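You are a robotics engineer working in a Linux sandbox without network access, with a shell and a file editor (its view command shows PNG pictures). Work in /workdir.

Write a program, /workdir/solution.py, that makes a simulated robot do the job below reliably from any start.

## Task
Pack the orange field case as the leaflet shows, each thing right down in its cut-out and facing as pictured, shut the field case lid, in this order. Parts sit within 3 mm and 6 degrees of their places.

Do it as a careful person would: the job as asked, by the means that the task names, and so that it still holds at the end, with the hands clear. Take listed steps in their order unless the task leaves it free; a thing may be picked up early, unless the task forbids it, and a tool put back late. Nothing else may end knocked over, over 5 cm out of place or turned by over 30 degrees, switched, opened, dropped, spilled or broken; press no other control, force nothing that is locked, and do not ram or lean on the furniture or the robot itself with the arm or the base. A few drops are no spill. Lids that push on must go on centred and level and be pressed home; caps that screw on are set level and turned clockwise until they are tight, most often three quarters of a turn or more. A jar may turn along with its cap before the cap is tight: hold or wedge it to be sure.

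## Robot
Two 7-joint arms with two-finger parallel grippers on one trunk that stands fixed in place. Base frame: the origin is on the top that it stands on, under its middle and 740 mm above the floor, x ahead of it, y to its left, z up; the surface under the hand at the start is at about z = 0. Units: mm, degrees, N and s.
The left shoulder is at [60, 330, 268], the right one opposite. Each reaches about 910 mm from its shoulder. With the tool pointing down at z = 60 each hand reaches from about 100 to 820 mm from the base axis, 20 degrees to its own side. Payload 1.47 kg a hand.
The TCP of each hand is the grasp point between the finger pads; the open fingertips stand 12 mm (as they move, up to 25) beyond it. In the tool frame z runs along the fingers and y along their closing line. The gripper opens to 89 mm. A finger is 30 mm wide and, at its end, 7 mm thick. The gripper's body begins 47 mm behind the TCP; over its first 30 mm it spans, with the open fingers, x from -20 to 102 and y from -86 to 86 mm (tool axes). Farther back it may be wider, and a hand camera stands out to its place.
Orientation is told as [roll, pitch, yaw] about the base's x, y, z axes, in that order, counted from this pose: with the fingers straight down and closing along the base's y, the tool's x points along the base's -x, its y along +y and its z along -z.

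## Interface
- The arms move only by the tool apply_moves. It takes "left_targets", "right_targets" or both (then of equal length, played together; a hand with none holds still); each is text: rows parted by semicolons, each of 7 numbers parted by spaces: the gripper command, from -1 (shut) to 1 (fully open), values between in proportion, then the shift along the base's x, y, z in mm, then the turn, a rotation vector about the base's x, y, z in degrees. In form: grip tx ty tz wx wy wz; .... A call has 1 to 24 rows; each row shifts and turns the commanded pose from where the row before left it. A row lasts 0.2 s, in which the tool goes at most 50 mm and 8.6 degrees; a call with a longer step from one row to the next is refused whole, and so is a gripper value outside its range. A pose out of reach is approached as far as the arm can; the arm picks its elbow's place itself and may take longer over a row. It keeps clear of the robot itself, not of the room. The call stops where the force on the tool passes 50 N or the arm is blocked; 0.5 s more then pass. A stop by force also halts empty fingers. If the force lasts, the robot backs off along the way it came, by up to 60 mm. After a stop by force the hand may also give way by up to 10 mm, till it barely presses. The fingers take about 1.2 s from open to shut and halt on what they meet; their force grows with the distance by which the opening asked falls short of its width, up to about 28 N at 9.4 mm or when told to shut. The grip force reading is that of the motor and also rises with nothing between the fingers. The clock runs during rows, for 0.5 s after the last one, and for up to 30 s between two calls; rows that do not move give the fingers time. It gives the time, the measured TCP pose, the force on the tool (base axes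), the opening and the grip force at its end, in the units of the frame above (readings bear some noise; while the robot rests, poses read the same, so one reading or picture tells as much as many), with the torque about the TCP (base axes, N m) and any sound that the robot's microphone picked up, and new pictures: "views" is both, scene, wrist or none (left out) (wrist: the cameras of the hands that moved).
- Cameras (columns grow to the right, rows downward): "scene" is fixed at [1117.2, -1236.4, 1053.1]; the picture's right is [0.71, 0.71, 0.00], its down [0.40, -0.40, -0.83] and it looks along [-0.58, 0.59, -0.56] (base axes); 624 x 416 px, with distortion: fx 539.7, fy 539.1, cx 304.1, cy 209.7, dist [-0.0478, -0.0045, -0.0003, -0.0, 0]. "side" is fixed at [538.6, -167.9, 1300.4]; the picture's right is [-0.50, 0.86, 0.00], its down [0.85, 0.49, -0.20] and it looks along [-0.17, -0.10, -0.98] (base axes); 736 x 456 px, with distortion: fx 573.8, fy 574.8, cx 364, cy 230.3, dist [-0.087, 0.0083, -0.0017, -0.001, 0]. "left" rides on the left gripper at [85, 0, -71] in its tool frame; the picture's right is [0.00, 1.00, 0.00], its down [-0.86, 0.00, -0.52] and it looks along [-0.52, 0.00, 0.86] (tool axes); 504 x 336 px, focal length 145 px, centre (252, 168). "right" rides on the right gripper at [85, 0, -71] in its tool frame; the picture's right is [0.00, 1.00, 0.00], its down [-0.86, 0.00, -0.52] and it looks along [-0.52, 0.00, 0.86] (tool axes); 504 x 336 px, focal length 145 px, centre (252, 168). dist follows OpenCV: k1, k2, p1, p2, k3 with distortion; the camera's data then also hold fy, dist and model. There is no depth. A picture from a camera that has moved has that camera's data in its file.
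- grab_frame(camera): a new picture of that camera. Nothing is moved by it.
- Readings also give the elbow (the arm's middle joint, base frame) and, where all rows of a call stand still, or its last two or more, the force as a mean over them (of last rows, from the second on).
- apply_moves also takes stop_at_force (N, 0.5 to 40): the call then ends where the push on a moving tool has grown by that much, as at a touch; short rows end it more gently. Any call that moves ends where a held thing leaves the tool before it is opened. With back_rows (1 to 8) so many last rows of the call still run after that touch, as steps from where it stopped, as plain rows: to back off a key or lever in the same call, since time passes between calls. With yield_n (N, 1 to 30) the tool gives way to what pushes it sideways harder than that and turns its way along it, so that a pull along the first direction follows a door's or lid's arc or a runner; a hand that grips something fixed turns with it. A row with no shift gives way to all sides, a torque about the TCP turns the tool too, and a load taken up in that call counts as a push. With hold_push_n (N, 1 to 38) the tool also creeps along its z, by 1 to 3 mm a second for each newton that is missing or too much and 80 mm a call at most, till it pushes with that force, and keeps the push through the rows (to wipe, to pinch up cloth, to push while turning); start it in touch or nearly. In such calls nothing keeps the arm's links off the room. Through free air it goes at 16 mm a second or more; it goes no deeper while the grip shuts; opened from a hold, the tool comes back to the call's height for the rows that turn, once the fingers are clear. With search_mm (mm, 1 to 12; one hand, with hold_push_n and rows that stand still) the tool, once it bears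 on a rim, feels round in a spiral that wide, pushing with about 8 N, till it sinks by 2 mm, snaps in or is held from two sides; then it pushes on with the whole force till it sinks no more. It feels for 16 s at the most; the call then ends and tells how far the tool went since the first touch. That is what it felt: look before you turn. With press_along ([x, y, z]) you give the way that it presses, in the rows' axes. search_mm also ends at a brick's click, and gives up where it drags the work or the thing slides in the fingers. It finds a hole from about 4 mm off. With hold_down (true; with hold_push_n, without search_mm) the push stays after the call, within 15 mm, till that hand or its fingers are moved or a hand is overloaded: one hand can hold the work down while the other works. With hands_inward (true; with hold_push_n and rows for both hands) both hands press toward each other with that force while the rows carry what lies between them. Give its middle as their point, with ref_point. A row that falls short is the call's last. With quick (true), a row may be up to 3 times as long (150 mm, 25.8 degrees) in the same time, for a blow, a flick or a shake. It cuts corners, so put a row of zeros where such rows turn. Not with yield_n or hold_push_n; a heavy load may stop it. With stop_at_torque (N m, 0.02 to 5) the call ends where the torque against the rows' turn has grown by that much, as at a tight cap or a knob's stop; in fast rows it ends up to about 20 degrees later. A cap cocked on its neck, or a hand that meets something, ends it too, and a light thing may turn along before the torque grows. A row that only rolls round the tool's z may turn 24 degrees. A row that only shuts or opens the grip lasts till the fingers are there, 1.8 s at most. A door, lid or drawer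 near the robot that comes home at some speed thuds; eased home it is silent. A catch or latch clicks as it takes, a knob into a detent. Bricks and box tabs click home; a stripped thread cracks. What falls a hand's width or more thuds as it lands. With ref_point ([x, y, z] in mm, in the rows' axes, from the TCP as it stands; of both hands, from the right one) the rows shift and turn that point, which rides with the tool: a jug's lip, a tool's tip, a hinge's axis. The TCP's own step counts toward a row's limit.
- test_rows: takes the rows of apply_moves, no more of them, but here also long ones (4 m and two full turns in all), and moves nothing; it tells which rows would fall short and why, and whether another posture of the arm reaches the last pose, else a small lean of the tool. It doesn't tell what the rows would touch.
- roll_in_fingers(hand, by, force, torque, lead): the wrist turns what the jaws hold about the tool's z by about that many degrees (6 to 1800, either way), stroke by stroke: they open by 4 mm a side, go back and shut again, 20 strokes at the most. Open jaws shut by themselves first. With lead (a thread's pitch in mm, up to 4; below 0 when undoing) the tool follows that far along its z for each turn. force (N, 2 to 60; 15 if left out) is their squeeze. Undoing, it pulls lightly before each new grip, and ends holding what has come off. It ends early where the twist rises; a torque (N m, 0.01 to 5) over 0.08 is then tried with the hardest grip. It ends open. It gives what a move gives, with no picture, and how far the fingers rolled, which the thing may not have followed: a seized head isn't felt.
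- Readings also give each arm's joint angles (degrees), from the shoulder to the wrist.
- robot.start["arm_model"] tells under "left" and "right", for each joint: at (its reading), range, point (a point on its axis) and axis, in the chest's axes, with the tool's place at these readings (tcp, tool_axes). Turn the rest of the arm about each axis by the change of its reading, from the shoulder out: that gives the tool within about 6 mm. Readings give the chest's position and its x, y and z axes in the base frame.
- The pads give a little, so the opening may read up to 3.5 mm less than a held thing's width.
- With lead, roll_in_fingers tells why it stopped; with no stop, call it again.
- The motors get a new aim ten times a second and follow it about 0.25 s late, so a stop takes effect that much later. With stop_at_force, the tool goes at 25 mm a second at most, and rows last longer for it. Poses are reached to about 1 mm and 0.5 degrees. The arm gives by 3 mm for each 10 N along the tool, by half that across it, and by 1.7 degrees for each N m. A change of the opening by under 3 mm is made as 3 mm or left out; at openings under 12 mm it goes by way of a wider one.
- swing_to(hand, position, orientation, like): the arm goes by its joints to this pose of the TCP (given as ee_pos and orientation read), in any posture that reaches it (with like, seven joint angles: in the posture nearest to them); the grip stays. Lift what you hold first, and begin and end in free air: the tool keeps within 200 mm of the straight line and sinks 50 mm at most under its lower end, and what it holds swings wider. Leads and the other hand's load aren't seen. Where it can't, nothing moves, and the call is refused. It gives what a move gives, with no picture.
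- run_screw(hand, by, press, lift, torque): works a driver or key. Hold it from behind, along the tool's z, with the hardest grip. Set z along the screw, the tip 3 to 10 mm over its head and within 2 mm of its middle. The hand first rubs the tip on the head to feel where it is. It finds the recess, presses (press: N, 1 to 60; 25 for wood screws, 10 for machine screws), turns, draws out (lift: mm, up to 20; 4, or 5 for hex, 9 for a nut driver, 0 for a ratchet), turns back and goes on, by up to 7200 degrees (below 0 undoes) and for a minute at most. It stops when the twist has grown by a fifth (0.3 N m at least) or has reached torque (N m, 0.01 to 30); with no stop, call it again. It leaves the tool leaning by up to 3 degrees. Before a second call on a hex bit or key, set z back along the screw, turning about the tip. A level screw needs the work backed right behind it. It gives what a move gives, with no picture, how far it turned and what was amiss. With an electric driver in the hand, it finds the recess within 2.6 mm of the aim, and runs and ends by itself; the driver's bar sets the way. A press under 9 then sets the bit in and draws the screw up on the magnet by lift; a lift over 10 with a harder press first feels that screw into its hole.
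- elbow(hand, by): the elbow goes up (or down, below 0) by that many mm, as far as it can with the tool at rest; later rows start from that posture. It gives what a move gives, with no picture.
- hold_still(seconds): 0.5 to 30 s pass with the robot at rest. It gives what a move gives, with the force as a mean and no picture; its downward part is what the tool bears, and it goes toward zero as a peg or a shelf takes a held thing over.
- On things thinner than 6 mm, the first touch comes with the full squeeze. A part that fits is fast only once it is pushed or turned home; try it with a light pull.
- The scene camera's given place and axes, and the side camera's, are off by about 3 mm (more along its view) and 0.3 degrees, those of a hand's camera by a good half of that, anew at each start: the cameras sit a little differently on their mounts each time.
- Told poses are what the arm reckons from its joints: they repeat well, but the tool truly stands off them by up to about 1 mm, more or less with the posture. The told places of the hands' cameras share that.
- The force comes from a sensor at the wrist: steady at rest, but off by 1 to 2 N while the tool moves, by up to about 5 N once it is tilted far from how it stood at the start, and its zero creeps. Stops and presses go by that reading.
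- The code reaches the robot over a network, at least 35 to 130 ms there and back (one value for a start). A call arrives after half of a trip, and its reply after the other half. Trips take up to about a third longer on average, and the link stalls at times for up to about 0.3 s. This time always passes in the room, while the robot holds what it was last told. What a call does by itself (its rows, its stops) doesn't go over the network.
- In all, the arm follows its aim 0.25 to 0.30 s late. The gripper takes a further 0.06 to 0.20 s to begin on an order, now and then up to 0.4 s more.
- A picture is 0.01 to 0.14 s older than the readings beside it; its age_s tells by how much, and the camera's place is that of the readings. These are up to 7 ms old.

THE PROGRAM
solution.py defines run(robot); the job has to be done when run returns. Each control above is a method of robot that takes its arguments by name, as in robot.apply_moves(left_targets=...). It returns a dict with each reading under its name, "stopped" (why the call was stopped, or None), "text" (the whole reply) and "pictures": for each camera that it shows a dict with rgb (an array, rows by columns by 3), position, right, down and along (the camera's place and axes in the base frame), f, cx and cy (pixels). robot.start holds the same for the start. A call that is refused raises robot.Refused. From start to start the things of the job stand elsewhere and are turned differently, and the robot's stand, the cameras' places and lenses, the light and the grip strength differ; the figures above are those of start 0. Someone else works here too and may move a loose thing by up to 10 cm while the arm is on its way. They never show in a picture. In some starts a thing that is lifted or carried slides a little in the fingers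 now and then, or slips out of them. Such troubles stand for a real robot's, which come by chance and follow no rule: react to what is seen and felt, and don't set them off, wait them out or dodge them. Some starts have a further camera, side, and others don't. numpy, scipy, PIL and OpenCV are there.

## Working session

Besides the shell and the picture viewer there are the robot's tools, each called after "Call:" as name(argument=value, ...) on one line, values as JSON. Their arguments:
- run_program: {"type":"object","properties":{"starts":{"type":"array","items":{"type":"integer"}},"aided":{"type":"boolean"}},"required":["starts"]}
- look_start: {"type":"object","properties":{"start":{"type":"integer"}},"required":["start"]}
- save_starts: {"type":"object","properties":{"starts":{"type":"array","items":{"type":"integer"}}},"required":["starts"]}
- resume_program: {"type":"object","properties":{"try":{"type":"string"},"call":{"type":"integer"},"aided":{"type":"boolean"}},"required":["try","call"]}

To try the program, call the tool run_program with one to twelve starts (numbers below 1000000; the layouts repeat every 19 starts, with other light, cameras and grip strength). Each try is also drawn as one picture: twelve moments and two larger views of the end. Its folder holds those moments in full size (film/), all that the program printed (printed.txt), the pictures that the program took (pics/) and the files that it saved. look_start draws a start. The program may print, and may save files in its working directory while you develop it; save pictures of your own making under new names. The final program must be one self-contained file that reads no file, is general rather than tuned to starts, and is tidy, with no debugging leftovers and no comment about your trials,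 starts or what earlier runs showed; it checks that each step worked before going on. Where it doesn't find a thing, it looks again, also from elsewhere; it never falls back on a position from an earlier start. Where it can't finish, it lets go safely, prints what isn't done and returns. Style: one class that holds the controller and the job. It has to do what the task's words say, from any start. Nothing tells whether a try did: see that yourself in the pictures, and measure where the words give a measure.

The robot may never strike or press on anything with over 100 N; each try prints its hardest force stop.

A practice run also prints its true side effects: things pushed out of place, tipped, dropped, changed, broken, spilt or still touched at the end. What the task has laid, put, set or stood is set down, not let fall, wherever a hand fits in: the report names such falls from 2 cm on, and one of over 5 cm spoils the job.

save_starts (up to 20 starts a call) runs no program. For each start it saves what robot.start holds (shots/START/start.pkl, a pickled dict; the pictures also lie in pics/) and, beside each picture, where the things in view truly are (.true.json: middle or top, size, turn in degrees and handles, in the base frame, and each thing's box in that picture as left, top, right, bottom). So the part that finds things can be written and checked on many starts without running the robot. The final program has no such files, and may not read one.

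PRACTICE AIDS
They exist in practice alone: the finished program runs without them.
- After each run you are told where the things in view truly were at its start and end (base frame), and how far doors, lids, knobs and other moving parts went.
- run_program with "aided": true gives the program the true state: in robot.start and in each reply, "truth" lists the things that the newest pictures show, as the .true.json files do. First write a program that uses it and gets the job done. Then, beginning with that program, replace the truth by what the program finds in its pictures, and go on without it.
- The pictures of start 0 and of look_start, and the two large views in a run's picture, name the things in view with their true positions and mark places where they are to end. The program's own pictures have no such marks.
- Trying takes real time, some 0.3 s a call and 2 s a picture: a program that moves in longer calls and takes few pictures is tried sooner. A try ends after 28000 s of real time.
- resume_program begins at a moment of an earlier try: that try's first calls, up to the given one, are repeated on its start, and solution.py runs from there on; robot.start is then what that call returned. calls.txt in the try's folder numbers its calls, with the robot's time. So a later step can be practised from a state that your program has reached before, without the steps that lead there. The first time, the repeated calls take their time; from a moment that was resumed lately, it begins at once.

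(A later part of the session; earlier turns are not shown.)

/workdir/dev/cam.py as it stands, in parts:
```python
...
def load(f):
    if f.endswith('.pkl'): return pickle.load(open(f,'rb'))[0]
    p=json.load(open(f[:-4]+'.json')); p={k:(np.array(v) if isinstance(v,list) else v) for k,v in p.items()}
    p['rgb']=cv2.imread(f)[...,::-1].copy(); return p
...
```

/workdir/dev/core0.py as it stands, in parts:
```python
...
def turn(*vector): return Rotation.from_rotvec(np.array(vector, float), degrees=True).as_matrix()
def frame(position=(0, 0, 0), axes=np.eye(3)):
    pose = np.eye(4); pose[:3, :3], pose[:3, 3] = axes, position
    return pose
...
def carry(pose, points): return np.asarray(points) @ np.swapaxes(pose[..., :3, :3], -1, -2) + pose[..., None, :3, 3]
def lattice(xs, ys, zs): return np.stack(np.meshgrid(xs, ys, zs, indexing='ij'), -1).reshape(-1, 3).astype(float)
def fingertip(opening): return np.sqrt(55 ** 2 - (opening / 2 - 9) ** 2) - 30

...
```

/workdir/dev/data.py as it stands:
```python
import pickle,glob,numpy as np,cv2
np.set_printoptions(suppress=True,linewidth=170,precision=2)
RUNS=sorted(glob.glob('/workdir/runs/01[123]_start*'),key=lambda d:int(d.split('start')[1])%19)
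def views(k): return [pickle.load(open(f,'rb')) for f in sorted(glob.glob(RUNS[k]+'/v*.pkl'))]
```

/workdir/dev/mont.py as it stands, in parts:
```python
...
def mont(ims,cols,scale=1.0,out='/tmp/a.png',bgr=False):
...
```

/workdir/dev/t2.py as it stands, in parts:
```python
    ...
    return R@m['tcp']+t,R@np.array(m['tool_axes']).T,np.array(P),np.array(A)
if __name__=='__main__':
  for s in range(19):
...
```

View /tmp/a.png

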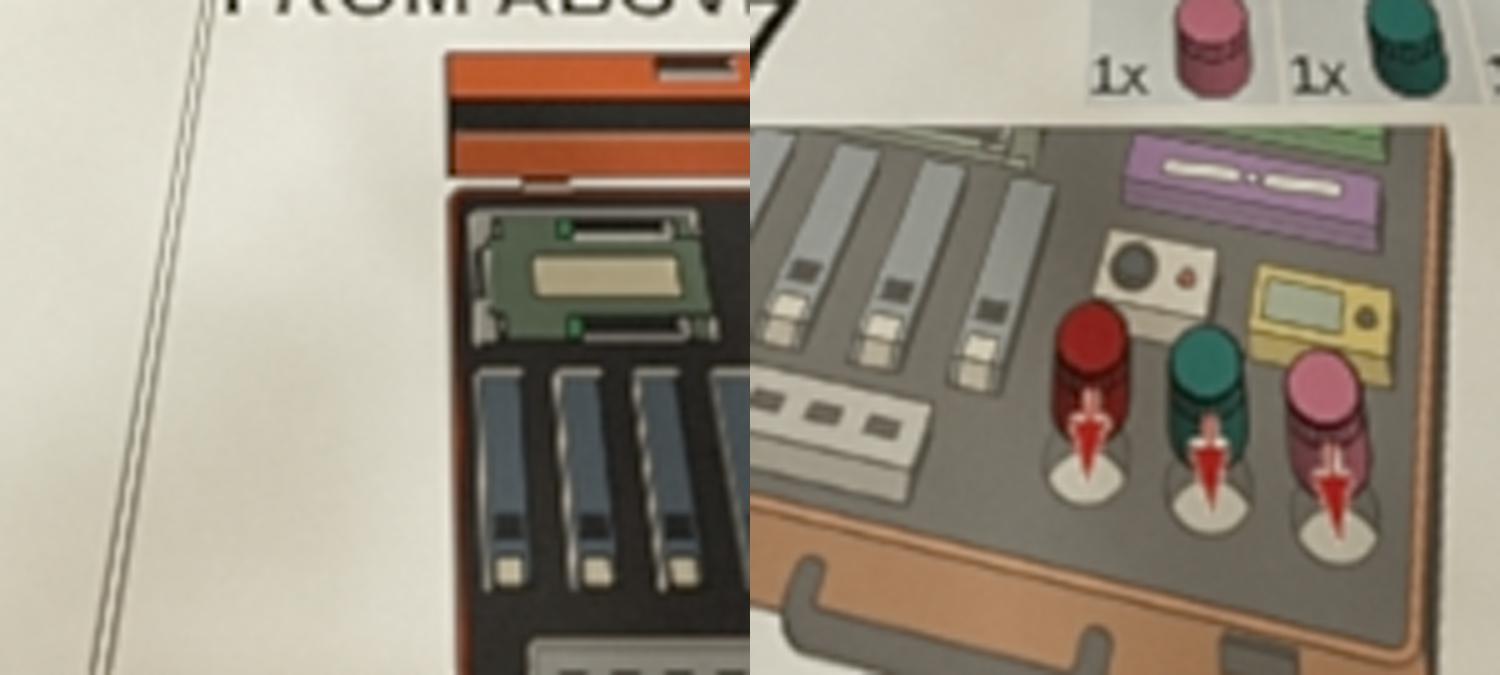

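```bash
cd /workdir/dev; cat > per.py <<'E'
from types import SimpleNamespace as Record
from scipy.optimize import least_squares
from core0 import *
FOAM, FLOOR, RIM, BOARD = 51.5, 31., 53., 9.
PLAY = 1.6
SIZES = dict(drone=(120, 55, 38), pack=(74, 19, 35), hub=(96, 22, 36), green=(104, 22, 37), purple=(104, 22, 37), camera=(44, 28, 41), checker=(52, 26, 36), red=(28, 28, 38), teal=(28, 28, 38), pink=(28, 28, 38))
ROUND = ('red', 'teal', 'pink')
PLAN = [('drone', -64, -76, -90), ('pack', 14, -126, 0), ('pack', 14, -88, 0), ('pack', 14, -50, 0), ('pack', 14, -12, 0), ('hub', 80, -70, -90), ('green', -81, 76, -90), ('purple', -41, 76, -90),
        ('camera', 7, 46, -90), ('checker', 7, 110, -90), ('red', 65, 34, 0), ('teal', 65, 77, 0), ('pink', 65, 120, 0)]
TRAY = [200., 290.]
def nudge(change):
    change = np.asarray(change, float)
    pose = np.tile(np.eye(4), change.shape[:-1] + (1, 1))
    pose[..., :3, :3] = Rotation.from_rotvec(change[..., 3:], degrees=True).as_matrix()
    pose[..., :3, 3] = change[..., :3]
    return pose
def unit(v): return v / (np.linalg.norm(v, axis=-1, keepdims=True) + 1e-12)
def outline(length, width, round_, step=4., corner=3.):
    if round_:
        a = np.linspace(0, 2 * np.pi, max(8, int(np.pi * length / step)), endpoint=False)
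        normals = np.c_[np.cos(a), np.sin(a), 0 * a]
        return normals * length / 2, normals
    points, normals = [], []
    for normal, out, along in (((1, 0, 0), length, width), ((-1, 0, 0), length, width), ((0, 1, 0), width, length), ((0, -1, 0), width, length)):
        reach = max(along / 2 - corner, along / 6)
        for t in np.linspace(-reach, reach, max(2, int(along / step))):
            points.append(np.multiply(normal, out / 2) + t * np.cross(normal, (0, 0, 1))); normals.append(normal)
    return np.array(points), np.array(normals, float)
def sample(image, pixels, mode=cv2.INTER_LINEAR):
    flat = pixels.reshape(-1, 2).astype(np.float32)
    grid = np.resize(flat, (len(flat) // 1024 + 1, 1024, 2))
    values = cv2.remap(image, grid, None, mode, borderMode=cv2.BORDER_CONSTANT)
    return values.reshape(-1, *image.shape[2:])[:len(flat)].reshape(pixels.shape[:-1] + image.shape[2:])

class Eye(Core):
    def __init__(self):
        self.mount = np.eye(4); self.things = []; self.case = None
        self.rims = self.case_edges()
    def case_edges(self):
        parts = [outline(*TRAY, False, 5., 12.)]
        for kind, x, y, yaw in PLAN:
            points, normals = outline(SIZES[kind][0] + PLAY, SIZES[kind][1] + PLAY, kind in ROUND, 5., 4.)
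            parts.append((points @ turn(0, 0, -yaw) + (x, y, 0), normals @ turn(0, 0, -yaw)))
        slot = np.concatenate([np.full(len(part[0]), k - 1) for k, part in enumerate(parts)])
        return np.concatenate([part[0] for part in parts]) + (0, 0, FOAM), np.concatenate([part[1] for part in parts]), slot
    def make_view(self, picture, tool, opening):
        view = Record(rgb=picture['rgb'].astype(np.float32), tool=tool, focal=picture['f'], centre=np.array([picture['cx'], picture['cy']]) - .5,
                      camera=frame(picture['position'], np.c_[picture['right'], picture['down'], picture['along']]))
        u, _, vt = np.linalg.svd(view.camera[:3, :3]); view.camera[:3, :3] = u @ vt
        view.opening = opening
        self.mask(view)
        return view
    def mask(self, view):
        tip, half = fingertip(view.opening), view.opening / 2
        view.free = np.zeros(view.rgb.shape[:2], np.float32); view.free[2:270, 2:-2] = 1
        for side in (-1, 1):
            finger = np.r_[lattice([-16, 16], [half - 1, half + 9], [tip + 1, tip - 35]), lattice([-16, 16], [half + 20], [tip - 30]), lattice([-17, 17], [half, half + 48], [-50])]
            hull = cv2.convexHull(self.project(view, carry(view.tool, finger * (1, side, 1)))[0].astype(np.float32))
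            cv2.fillConvexPoly(view.free, np.round(hull).astype(np.int32), 0)
        view.free = cv2.erode(view.free, np.ones((3, 3)))
    def project(self, view, points, mount=None):
        camera = view.camera @ (self.mount if mount is None else mount)
        local = (points - camera[:3, 3]) @ camera[:3, :3]
        depth = np.maximum(local[..., 2:], 1e-3)
        return np.clip(view.centre + view.focal * local[..., :2] / depth, -1e4, 1e4), depth[..., 0]
    def eye(self, view): return (view.camera @ self.mount)[:3, 3]
    def across(self, view, points, normals, tangents):
        pixels = self.project(view, points)[0]
        along = unit(self.project(view, points + tangents)[0] - pixels)
        way = along[:, ::-1] * (1, -1)
        return pixels, way * np.sign(((self.project(view, points + normals)[0] - pixels) * way).sum(1))[:, None]
    def profiles(self, image, pixels, way, reach):
        steps = np.arange(-reach - 1.5, reach + 1.6, .5)
        line = pixels[:, None] + way[:, None] * steps[:, None]
        aside = (way[:, ::-1] * (1, -1))[:, None]
        return steps[2:-2], sum(sample(image, line + k * aside, cv2.INTER_CUBIC) for k in (-1, 0, 1)) / 3
    def peaks(self, steps, strength, pull):
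        inner = strength[:, 1:-1]
        crest = (inner >= strength[:, :-2]) & (inner >= strength[:, 2:])
        best = (inner * crest * np.exp(-.5 * (steps[1:-1] / pull) ** 2)).argmax(1) + 1
        rows = np.arange(len(best))
        left, top, right = (strength[rows, best + k] for k in (-1, 0, 1))
        shift = np.clip(.25 * (left - right) / np.minimum(left - 2 * top + right, -1e-6), -.25, .25)
        return steps[best] + shift, top * crest[rows, best - 1]
    def spot_case(self, view):
        cell = 3.
        ground = lattice(np.arange(60, 800, cell), np.arange(-700, 300, cell), [FOAM]).reshape(-1, len(np.arange(-700, 300, cell)), 3)
        pixels = self.project(view, ground)[0]
        rgb, free = sample(view.rgb, pixels), sample(view.free, pixels)
        red, green, blue = np.moveaxis(rgb + 4, -1, 0)
        orange = cv2.GaussianBlur(np.clip(3 * (red - green) / (red + green) - .45, 0, .5) * free, (0, 0), 1)
        grey = np.clip(1.5 - 5 * (rgb.max(-1) - rgb.min(-1)) / (rgb.max(-1) + 60), 0, 1) * free
        best = (-1, None)
        for yaw in range(-45, 46, 2):
            local = abs(lattice(np.arange(-62, 63) * cell, np.arange(-62, 63) * cell, [0]) @ turn(0, 0, yaw))[:, :2].reshape(125, 125, 2)
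            edge = (local - np.divide(TRAY, 2)).max(-1)
            ring, inside, outside = ((mask / mask.sum()).astype(np.float32) for mask in (abs(edge - 2.5) < 2.5, edge < -4, abs(edge - 15) < 6))
            score = 3 * cv2.filter2D(orange, -1, ring - inside) + cv2.filter2D(grey.astype(np.float32), -1, inside - outside)
            index = np.unravel_index(score.argmax(), score.shape)
            if score[index] > best[0]: best = (score[index], frame((*ground[index][:2], 0), turn(0, 0, yaw)))
        return best
    def fit_case(self, views, calibrate=False, reaches=(3, 2, 1.5)):
        points, normals, slot = self.rims
        for reach in reaches:
            matches = []
            for view in views:
                world, out = carry(self.case, points), normals @ self.case[:3, :3].T
                facing = ((world - self.eye(view)) * out).sum(1) > 0
                lifted = points + np.outer((slot < 0) & ~facing, (0, 0, RIM - FOAM))
                world = carry(self.case, lifted)
                pixels, way = self.across(view, world, out, np.cross(out, (0, 0, 1)))
                wall = ((self.project(view, world - (0, 0, FOAM - FLOOR))[0] - pixels) * way).sum(1)
                breadth = ((self.project(view, world + 5 * out)[0] - pixels) * way).sum(1)
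                usable = (sample(view.free, pixels) > .99) & (breadth > 1.2) & np.where(slot < 0, True, (wall < -3.5) & (reach < 3.5))
                image = np.log(view.rgb + 30)
                steps, line = self.profiles(np.dstack([view.rgb[..., 0] - .5 * view.rgb[..., 1], view.rgb.mean(-1)]), pixels, way, reach)
                line = np.where((slot < 0)[:, None], line[..., 0], line[..., 1])
                shift, strength = self.peaks(steps, line[:, 4:] - line[:, :-4], 2 * reach)
                usable &= strength > np.where(slot < 0, 15, 7)
                matches.append((lifted[usable], (pixels + way * shift[:, None])[usable], way[usable], slot[usable], usable))
            def residuals(x):
                case, mount = self.case @ nudge([x[0], x[1], 0, 0, 0, x[2]]), self.mount @ nudge(x[5:11]) if calibrate else self.mount
                rows = [x[:3] * .01, x[3:5] * 2]
                for k, (view, (local, seen, way, which, _)) in enumerate(zip(views, matches)):
                    world = carry(case, local) + (x[11 + 3 * k:14 + 3 * k] if calibrate else 0)
                    rows.append(((self.project(view, world, mount)[0] - seen) * way).sum(1) + np.where(which < 0, x[3], x[4]))
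                return np.concatenate(rows + [x[5:11] * .05, x[11:] * 1.5])
            fit = least_squares(residuals, np.zeros(11 + 3 * len(views) if calibrate else 5), loss='soft_l1', f_scale=reach / 8, max_nfev=15)
            self.case = self.case @ nudge([fit.x[0], fit.x[1], 0, 0, 0, fit.x[2]])
            if calibrate: self.mount = self.mount @ nudge(fit.x[5:11])
        self.dbg = fit, matches
        return fit
E
cat > t5.py <<'E'
import time
from data import *; from per import *; from mont import *
out={}; acc=[]
for k in range(19):
    V=views(k); s=Eye(); t0=time.time()
    W=[s.make_view(p,p['tool'],p['width']) for p in V if p['tag'] in('home','case')]
    sc,s.case=s.spot_case(W[0]); c0=s.case.copy()
    s.fit_case(W[:1],False,(4,2))
    fit=s.fit_case(W,True,(10,5,3,2,1.5))
    r=fit.fun[5:-6-3*len(W)]; M=s.dbg[1]; which=np.concatenate([m[3] for m in M]); idx=np.concatenate([np.where(m[4])[0] for m in M])
    print(k,'%.2f'%sc,c0[:2,3],s.case[:2,3],'%.2f'%np.degrees(s.case[1,0]),s.mount[:3,3],Rotation.from_matrix(s.mount[:3,:3]).as_rotvec(degrees=True),fit.x[3:5],len(r),'%.2f %.2f'%(np.median(abs(r[which<0])),np.median(abs(r[which>=0]))),'%.2f'%abs(fit.x[11:]).max(),'%.1fs'%(time.time()-t0))
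    out[k]=(s.case,s.mount)
pickle.dump(out,open('cal.pkl','wb'))
p=V[3]; v=W[3]; mont([v.rgb*(.5+.5*v.free[...,None]) for v in W[2:4]],2)
E
python t5.py
```

```text
0 1.20 [ 309. -247.] [ 319.54 -249.97] 0.08 [-0.18 -2.11  2.85] [-0.25 -0.04  0.02] [ 0.17 -1.09] 1372 0.09 0.18 3.01 1.0s
1 1.45 [ 420. -250.] [ 420.94 -250.89] -0.05 [ 1.85 -1.19  2.56] [-0.32 -0.04  0.02] [-0.19 -1.24] 1400 0.08 0.16 2.89 1.0s
2 1.19 [ 414. -253.] [ 420.46 -249.16] -0.03 [-1.01 -0.85  2.95] [-0.41 -0.01  0.05] [ 0.04 -1.14] 1437 0.09 0.19 2.49 1.0s
3 1.20 [ 411. -238.] [ 420.12 -249.9 ] -0.10 [ 0.57 -1.33  3.66] [-0.25 -0.14  0.17] [ 0.07 -1.11] 1363 0.08 0.17 3.28 1.1s
4 1.25 [ 363. -253.] [ 369.98 -249.63] 0.12 [-1.67 -0.66  1.29] [-0.27  0.16  0.  ] [ 0.16 -1.08] 1392 0.10 0.16 2.86 1.0s
5 1.19 [ 315. -250.] [ 319.93 -249.96] 0.13 [-0.01 -1.81  2.8 ] [-0.29  0.06 -0.05] [-0.11 -1.3 ] 972 0.08 0.18 2.46 0.7s
6 1.17 [ 411. -253.] [ 419.86 -250.13] -0.13 [0.95 0.04 1.45] [-0.22  0.09  0.08] [-0.01 -1.26] 1437 0.09 0.18 2.04 1.0s
7 1.17 [ 408. -256.] [ 420.18 -250.17] -0.25 [-2.34 -1.94  1.11] [-0.19  0.05  0.04] [ 0.17 -1.1 ] 1416 0.08 0.18 2.57 1.0s
8 1.28 [ 411. -250.] [ 420.45 -250.48] -0.08 [-1.15 -0.8   1.6 ] [-0.19  0.09  0.09] [ 0.04 -1.04] 1395 0.07 0.15 3.09 0.9s
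9 1.18 [ 414. -250.] [ 419.93 -250.23] -0.03 [0.21 0.88 5.04] [-0.24 -0.17  0.  ] [ 0.21 -1.05] 1421 0.09 0.17 2.44 0.9s
10 1.30 [ 411. -247.] [ 419.4  -250.45] -0.24 [ 3.9  -0.23  0.41] [-0.1  -0.57  0.57] [-0.12 -1.19] 1325 0.10 0.19 2.87 0.9s
11 1.25 [ 411. -256.] [ 420.56 -250.5 ] -0.19 [-0.09 -1.42  1.42] [-0.42 -0.34  0.08] [-0.02 -1.1 ] 1342 0.08 0.16 3.61 0.9s
12 1.24 [ 321. -253.] [ 319.79 -249.94] 0.11 [-1.59 -0.59  4.36] [-0.17  0.05 -0.17] [ 0.16 -1.  ] 1289 0.08 0.16 3.42 1.0s
13 1.41 [ 411. -247.] [ 420.22 -249.56] -0.01 [-1.49 -2.39  1.35] [-0.12  0.26  0.01] [ 0.02 -1.09] 1403 0.09 0.15 2.78 0.9s
14 1.24 [ 315. -250.] [ 319.96 -250.17] 0.10 [-1.29 -1.55  0.02] [-0.11  0.14 -0.2 ] [ 0.13 -1.11] 1392 0.10 0.19 3.64 0.9s
15 1.19 [ 411. -253.] [ 420.75 -249.89] -0.22 [ 1.05 -1.53  3.82] [-0.45 -0.38  0.28] [-0.02 -1.13] 1363 0.07 0.14 2.35 1.3s
16 1.42 [ 414. -250.] [ 420.27 -249.75] 0.12 [ 1.18 -1.4   0.65] [-0.26  0.04  0.05] [ 0.01 -1.11] 1399 0.08 0.17 3.17 1.4s
17 1.22 [ 363. -256.] [ 369.94 -250.87] -0.45 [-0.61  0.78  1.84] [-0.21 -0.38  0.4 ] [-0.06 -1.2 ] 1331 0.09 0.16 3.35 1.1s
18 1.15 [ 408. -241.] [ 419.9  -250.82] -0.22 [ 0.17 -1.95  0.51] [-0.24 -0.3   0.24] [-0.09 -1.21] 1342 0.08 0.17 3.08 0.9s
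```

```bash
cd /workdir/dev; cat > t6.py <<'E'
import time
from data import *; from per import *; from mont import *
import per
cal=pickle.load(open('cal.pkl','rb'))
for k in (0,1,3,8,10,16):
    V=views(k); s=Eye(); s.case,s.mount=cal[k]
    W=[s.make_view(p,p['tool'],p['width']) for p in V if p['tag'] in('home','case')]
    s.fit_case(W,True,(3,2)); M=s.dbg[1]; P,N,S=s.rims
    def res(x):
        case,mount=s.case@nudge([x[0],x[1],0,0,0,x[2]]),s.mount@nudge(x[5:11]); rows=[x[3:5]*2]
        for j,(v,(local,seen,way,which,us)) in enumerate(zip(W,M)):
            n=N[us]; L=local+np.where((which<0)[:,None],n*[x[11],x[12],0]+[0,0,x[13]],n*x[14]+[0,0,x[15]]+[x[16],x[17],0])
            rows.append(((s.project(v,carry(case,L)+x[18+3*j:21+3*j],mount)[0]-seen)*way).sum(1)+np.where(which<0,x[3],x[4]))
        return np.concatenate(rows+[x[18:]*3])
    f=least_squares(res,np.zeros(18+3*len(W)),loss='soft_l1',f_scale=.2); x=f.x
    print(k,'bias',x[3:5],'tray',x[11:14],'slot',x[14:18],'case',s.case[:2,3]+x[:2],'mount',s.mount[:3,3]+x[5:8],'jit',abs(x[18:]).max().round(2),np.median(abs(f.fun)).round(3))
E
python t6.py; python - <<'E'
import sys; sys.path.insert(0,'/workdir/dev')
from data import *; from per import *; from mont import *
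cal=pickle.load(open('cal.pkl','rb')); V=views(1); s=Eye(); s.case,s.mount=cal[1]
W=[s.make_view(p,p['tool'],p['width']) for p in V if p['tag'] in('home','case')]
s.fit_case(W,True,(2,)); o=[]
for v,m in list(zip(W,s.dbg[1]))[3:5]:
    im=cv2.resize((255*(v.rgb/255)**.6*(.6+.4*v.free[...,None])).astype(np.uint8),None,fx=3,fy=3,interpolation=cv2.INTER_CUBIC)
    for u in m[1]: cv2.circle(im,tuple(np.round(u*3+1).astype(int)),1,(0,255,0),-1)
    o.append(im[:760])
mont(o,1)
E
```

```text
0 bias [-0.47 -0.2 ] tray [ 1.3   1.16 37.64] slot [ 0.04 35.73  1.13 -0.05] case [ 319.53 -249.86] mount [ -0.39  18.06 -29.98] jit 0.32 0.067
1 bias [-0.86 -0.51] tray [  1.16   1.23 -45.41] slot [  0.12 -47.32   0.92  -0.07] case [ 420.88 -250.89] mount [  1.28 -24.52  40.78] jit 0.38 0.072
3 bias [-0.63 -0.3 ] tray [1.27 1.18 1.08] slot [ 0.04 -0.87  1.09 -0.02] case [ 419.96 -249.87] mount [ 0.35 -0.33  2.13] jit 0.33 0.068
8 bias [-0.48 -0.02] tray [ 1.04  1.05 -7.17] slot [-0.16 -9.27  1.01 -0.07] case [ 420.4  -250.48] mount [-1.42 -4.23  7.13] jit 0.93 0.063
10 bias [-0.85 -0.42] tray [   1.32    1.19 -102.09] slot [   0.01 -104.05    1.14    0.06] case [ 419.16 -250.37] mount [  2.69 -52.36  87.47] jit 0.86 0.104
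16 bias [-0.69 -0.15] tray [ 1.2   1.07 13.07] slot [-0.12 10.95  1.1  -0.04] case [ 420.05 -249.78] mount [  1.15   5.75 -10.82] jit 0.24 0.071
```

View /tmp/a.png

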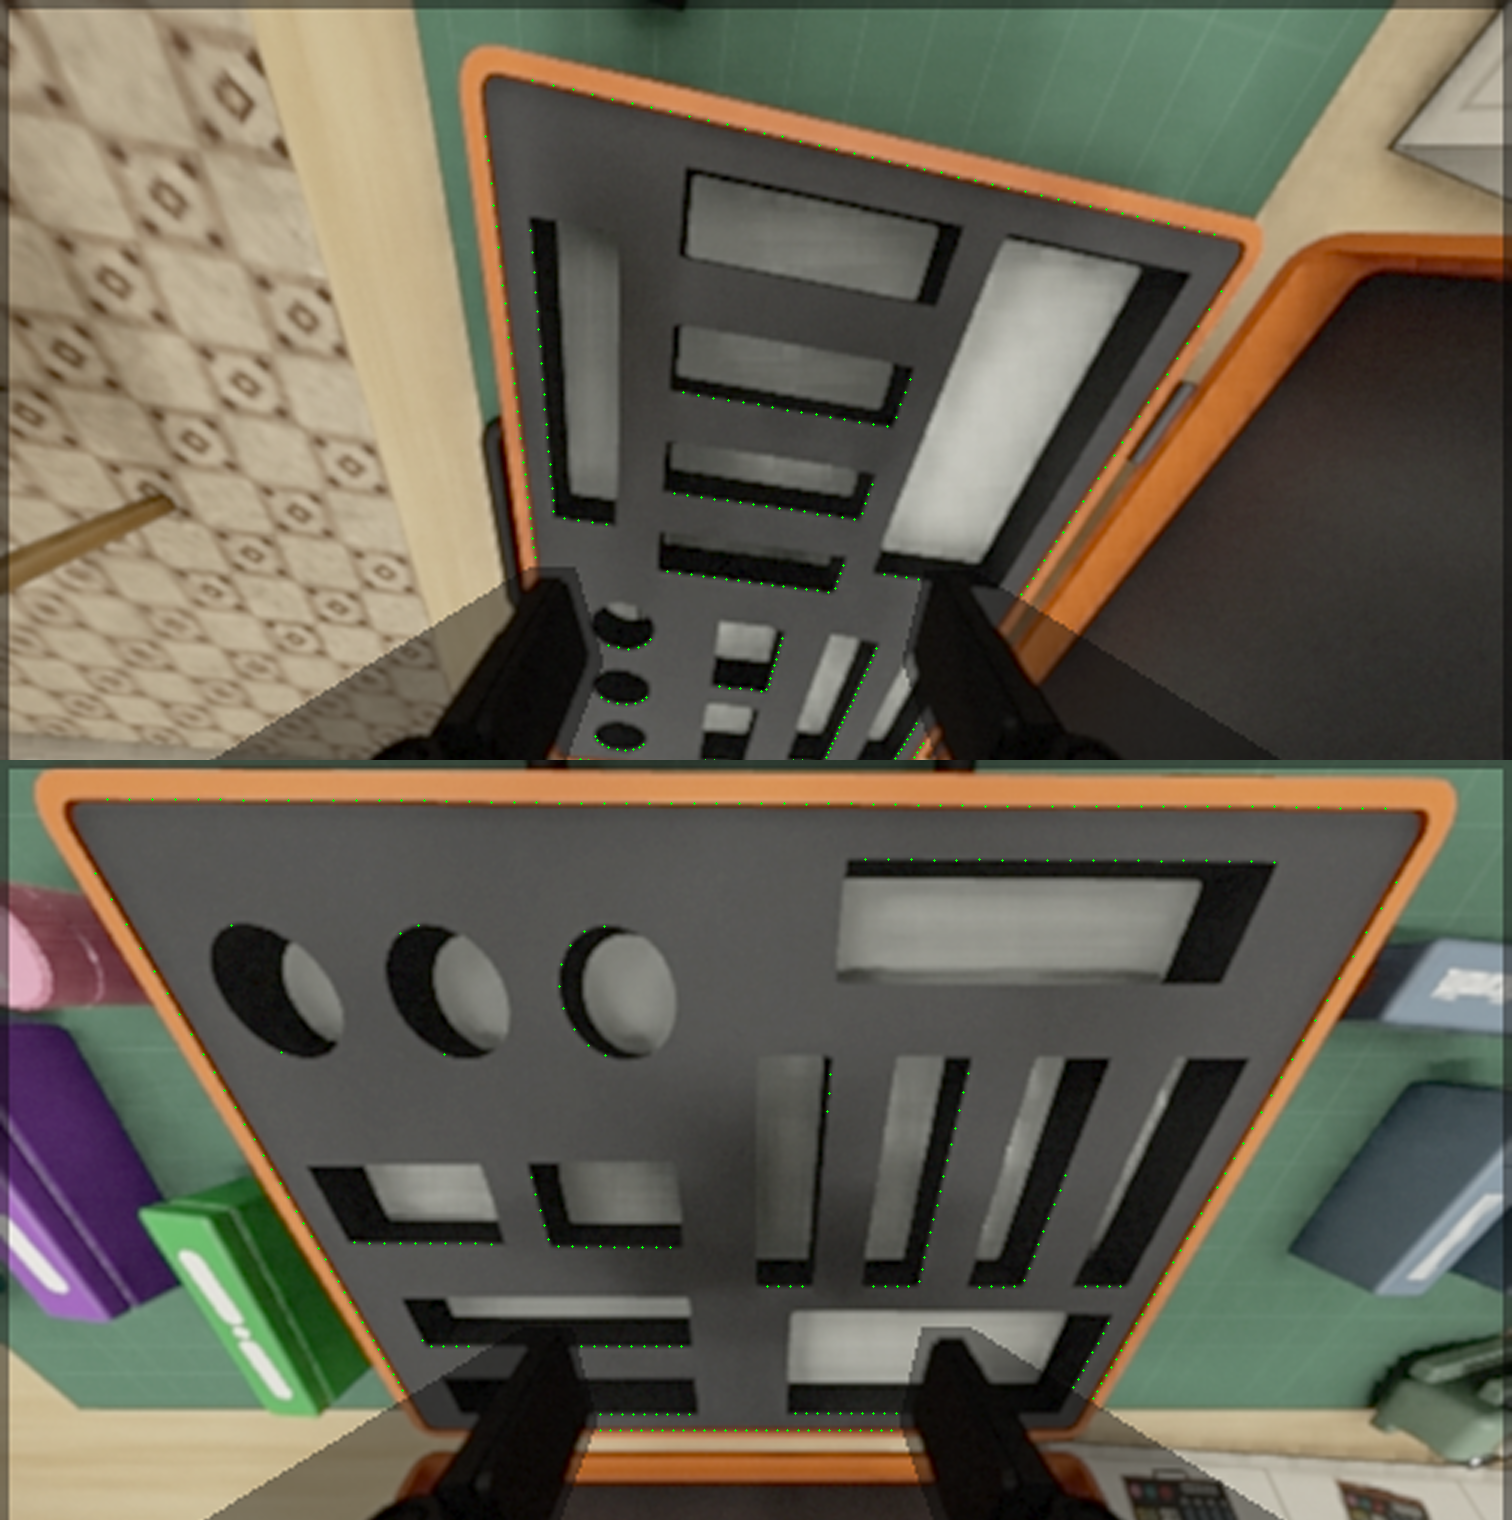

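```bash
cd /workdir/dev; python - <<'E'
s=open('per.py').read()
s=s.replace("TRAY = [200., 290.]","TRAY = [202.4, 292.4]")
s=s.replace("""PLAN = [('drone', -64, -76, -90), ('pack', 14, -126, 0), ('pack', 14, -88, 0), ('pack', 14, -50, 0), ('pack', 14, -12, 0), ('hub', 80, -70, -90), ('green', -81, 76, -90), ('purple', -41, 76, -90),
        ('camera', 7, 46, -90), ('checker', 7, 110, -90), ('red', 65, 34, 0), ('teal', 65, 77, 0), ('pink', 65, 120, 0)]""","""PLAN = [('drone', -63, -76, -90), ('pack', 15, -126, 0), ('pack', 15, -88, 0), ('pack', 15, -50, 0), ('pack', 15, -12, 0), ('hub', 81, -70, -90), ('green', -80, 76, -90), ('purple', -40, 76, -90),
        ('camera', 8, 46, -90), ('checker', 8, 110, -90), ('red', 66, 34, 0), ('teal', 66, 77, 0), ('pink', 66, 120, 0)]""")
s=s.replace("FOAM, FLOOR, RIM, BOARD = 51.5, 31., 53., 9.","FOAM, FLOOR, RIM, BOARD = 51., 31., 53., 9.")
s=s.replace("""                facing = ((world - self.eye(view)) * out).sum(1) > 0
                lifted = points + np.outer((slot < 0) & ~facing, (0, 0, RIM - FOAM))""","""                lifted = points + np.outer(slot < 0, (0, 0, RIM - FOAM))""")
open('per.py','w').write(s)
E
python t5.py | cut -c1-150; cat > t6.py <<'E'
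from data import *; from per import *
cal=pickle.load(open('cal.pkl','rb')); X=[]
print(np.mean([c[1][:3,3] for c in cal.values()],0),np.std([c[1][:3,3] for c in cal.values()],0))
for k in range(19):
    V=views(k); s=Eye(); s.case,s.mount=cal[k]
    W=[s.make_view(p,p['tool'],p['width']) for p in V if p['tag'] in('home','case')]
    s.fit_case(W,True,(3,2)); M=s.dbg[1]; P,N,S=s.rims
    def res(x):
        case,mount=s.case@nudge([x[0],x[1],0,0,0,x[2]]),s.mount@nudge(x[5:11]); rows=[x[3:5]*2]; o=np.c_[x[15:41].reshape(13,2),np.zeros(13)]
        for j,(v,(local,seen,way,which,us)) in enumerate(zip(W,M)):
            n=N[us]; L=local+np.where((which<0)[:,None],n*[x[11],x[12],0]+[0,0,x[13]],n*x[14]+o[which])
            rows.append(((s.project(v,carry(case,L)+x[41+3*j:44+3*j],mount)[0]-seen)*way).sum(1)+np.where(which<0,x[3],x[4]))
        return np.concatenate(rows+[x[41:]*2,x[15:41]*.1])
    f=least_squares(res,np.zeros(41+3*len(W)),loss='soft_l1',f_scale=.2); X.append(f.x[:41])
X=np.array(X); m=np.median(X,0); print(m[3:5],m[11:15]); print(m[15:].reshape(13,2).T); print(X.std(0)[15:].reshape(13,2).T)
E
python t6.py
```

```text
0 1.20 [ 309. -247.] [ 319.46 -249.97] -0.00 [-0.12 -0.81  0.94] [ 0.   -0.08  0.1 ] [-0.49 -0.16] 1507 0.07 0.07 0.33 1.1s
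1 1.40 [ 420. -250.] [ 420.96 -250.89] 0.06 [ 1.59 -0.08  0.6 ] [-0.11  0.02 -0.06] [-0.81 -0.34] 1593 0.07 0.08 0.77 1.0s
2 1.17 [ 414. -250.] [ 420.39 -249.18] 0.18 [-1.46  0.31  1.06] [-0.18  0.11 -0.12] [-0.61 -0.23] 1573 0.07 0.07 0.23 0.9s
3 1.18 [ 408. -238.] [ 420.03 -249.88] 0.06 [ 0.33 -0.14  1.77] [-0.02 -0.07  0.01] [-0.62 -0.26] 1564 0.06 0.07 0.51 1.0s
4 1.25 [ 363. -253.] [ 369.83 -249.63] 0.00 [-1.54  0.58 -0.64] [-0.03  0.1   0.11] [-0.52 -0.17] 1515 0.06 0.07 0.29 0.9s
5 1.22 [ 315. -247.] [ 319.78 -249.97] 0.18 [-0.09 -0.59  0.71] [-0.07  0.06 -0.11] [-0.67 -0.31] 1161 0.05 0.07 0.56 0.9s
6 1.14 [ 411. -250.] [ 419.67 -250.13] 0.07 [ 0.6   1.14 -0.38] [-0.    0.18 -0.09] [-0.63 -0.29] 1565 0.07 0.08 0.88 1.1s
7 1.15 [ 408. -253.] [ 420.   -250.17] -0.15 [-2.68 -0.87 -0.62] [ 0.05  0.11 -0.05] [-0.55 -0.26] 1573 0.07 0.08 0.44 1.1s
8 1.27 [ 414. -250.] [ 420.42 -250.49] 0.09 [-1.5   0.36 -0.29] [ 0.03  0.17 -0.06] [-0.59 -0.2 ] 1573 0.05 0.08 0.79 1.1s
9 1.17 [ 414. -253.] [ 419.87 -250.21] -0.04 [0.19 2.13 3.09] [-0.01 -0.19  0.  ] [-0.45 -0.12] 1577 0.06 0.06 0.22 0.9s
10 1.28 [ 414. -247.] [ 419.25 -250.39] 0.03 [ 2.99  1.23 -1.24] [ 0.15 -0.38  0.35] [-0.79 -0.41] 1538 0.10 0.12 0.67 1.0s
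11 1.24 [ 414. -256.] [ 420.53 -250.54] 0.11 [-0.6  -0.28 -0.43] [-0.2  -0.18 -0.17] [-0.73 -0.35] 1573 0.06 0.08 0.71 1.0s
12 1.23 [ 315. -253.] [ 319.99 -249.95] 0.07 [-1.33  0.6   2.59] [ 0.07 -0.   -0.17] [-0.55 -0.21] 1457 0.06 0.07 0.51 1.0s
13 1.37 [ 411. -247.] [ 420.09 -249.52] 0.07 [-1.54 -1.18 -0.61] [ 0.11  0.27 -0.09] [-0.6  -0.21] 1568 0.06 0.07 0.65 0.9s
14 1.24 [ 312. -250.] [ 319.79 -250.13] -0.00 [-1.12 -0.3  -1.83] [ 0.14  0.08 -0.13] [-0.58 -0.25] 1508 0.07 0.09 0.33 0.9s
15 1.18 [ 411. -253.] [ 420.78 -249.87] -0.08 [ 0.68 -0.39  1.96] [-0.24 -0.31  0.17] [-0.66 -0.28] 1572 0.06 0.08 0.33 0.9s
16 1.37 [ 414. -250.] [ 420.14 -249.77] 0.07 [ 1.16 -0.22 -1.06] [0.   0.02 0.1 ] [-0.7  -0.29] 1559 0.07 0.08 0.26 1.0s
17 1.21 [ 363. -256.] [ 369.84 -250.92] -0.29 [-0.75  2.   -0.05] [ 0.03 -0.34  0.21] [-0.67 -0.31] 1478 0.07 0.08 1.18 1.0s
18 1.13 [ 408. -256.] [ 419.91 -250.83] 0.16 [-0.67 -0.71 -1.24] [ 0.01 -0.09 -0.07] [-0.81 -0.43] 1564 0.08 0.09 0.34 1.3s
[-0.31  0.15  0.23] [1.31 0.92 1.34]
[-0.56 -0.19] [-0.08 -0.22 -0.03 -0.11]
[[ 0.07  0.02 -0.    0.02  0.01  0.06  0.14  0.12 -0.02  0.05  0.01  0.03  0.05]
 [ 0.1   0.15  0.08  0.03 -0.03  0.08 -0.12 -0.13 -0.08 -0.15 -0.12 -0.18 -0.28]]
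[[0.12 0.08 0.08 0.1  0.11 0.11 0.09 0.08 0.09 0.09 0.1  0.09 0.1 ]
 [0.09 0.11 0.1  0.08 0.07 0.11 0.17 0.09 0.06 0.1  0.08 0.1  0.12]]
```

```bash
cd /workdir/dev; cat >> data.py <<'E'
def kind_of(n):
    for k,w in dict(drone='drone',pack='pack',hub='hub',green='green prop',purple='purple',camera='camera',checker='checker',red='red filter',teal='teal',pink='pink').items():
        if w in n: return k
def truth_pose(t):
    from per import frame,turn,SIZES
    k=kind_of(t['name']); c=np.array(t['centre'],float)
    if not t.get('tilt'): c[2]=(9 if t['foot_top_z'][0]>5 else 0)+SIZES[k][2]/2
    return frame(c,turn(0,0,t['yaw']+(-90 if k=='pack' else 180)))
E
cat > t7.py <<'E'
from data import *; from per import *; from mont import *
cal=pickle.load(open('cal.pkl','rb')); D={k:[] for k in SIZES}
for k in range(19):
    V=views(k); s=Eye(); s.case,s.mount=cal[k]; off=s.case[:3,3]-np.round(s.case[:3,3],-1)
    for p in V:
        if not p['tag'].startswith('close'): continue
        v=s.make_view(p,p['tool'],p['width']); v.camera=v.camera@s.mount; v.rgb=p['rgb']; del v.free
        for t in p['truth']:
            kd=kind_of(t['name'])
            if kd and kd==kind_of(p['tag']) and not t.get('tilt') and np.linalg.norm(np.array(t['centre'])-v.camera[:3,3])<200:
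                T=truth_pose(t); T[:3,3]+=off; D[kd].append((v,T))
s=Eye()
def tex(v,T,L,W,z,sc):
    G=lattice(np.arange(-L/2,L/2,1/sc)+.5/sc,np.arange(-W/2,W/2,1/sc)+.5/sc,[z]).reshape(int(L*sc),-1,3)
    uv=s.project(v,carry(T,G))[0]
    if uv[...,1].max()>200 or uv.min()<0: return None
    return sample(v.rgb.astype(np.float32),uv,cv2.INTER_CUBIC)
def stack(kd,L,W,z,sc):
    S=[tex(v,T,L,W,z,sc) for v,T in D[kd]]; return np.array([a for a in S if a is not None])
if __name__=='__main__':
  out=[]
  for kd,zs in (('drone',(19,17,15)),('pack',(17.5,16.5)),('hub',(18,17)),('purple',(18.5,17.5)),('camera',(20.5,19,17.5,16)),('checker',(18,17)),('red',(19,))):
    L,W,H=SIZES[kd]
    for z in zs:
        S=stack(kd,L+10,W+10,z,6); m=S.mean(0).transpose(1,0,2)[::-1]; im=(255*np.clip(m/m.max(),0,1)**.8).astype(np.uint8).copy()
        for a in range(-70,71,5):
            u=int((a+L/2+5)*6); cv2.line(im,(u,0),(u,10 if a%10==0 else 5),(255,255,0)); u=int((a+W/2+5)*6); cv2.line(im,(0,u),(10 if a%10==0 else 5,u),(255,255,0))
        cv2.putText(im,'%s %.1f'%(kd,z),(14,24),0,.45,(255,0,0)); out.append(im)
  C=np.zeros((1500,1570,3),np.uint8); x=y=h=0
  for im in out:
    if x+im.shape[1]>1570: x=0;y+=h+4;h=0
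    if y+im.shape[0]>1500: break
    C[y:y+im.shape[0],x:x+im.shape[1]]=im; x+=im.shape[1]+4; h=max(h,im.shape[0])
  mont([C],1)
E
python t7.py
```

```text
(no output)
```

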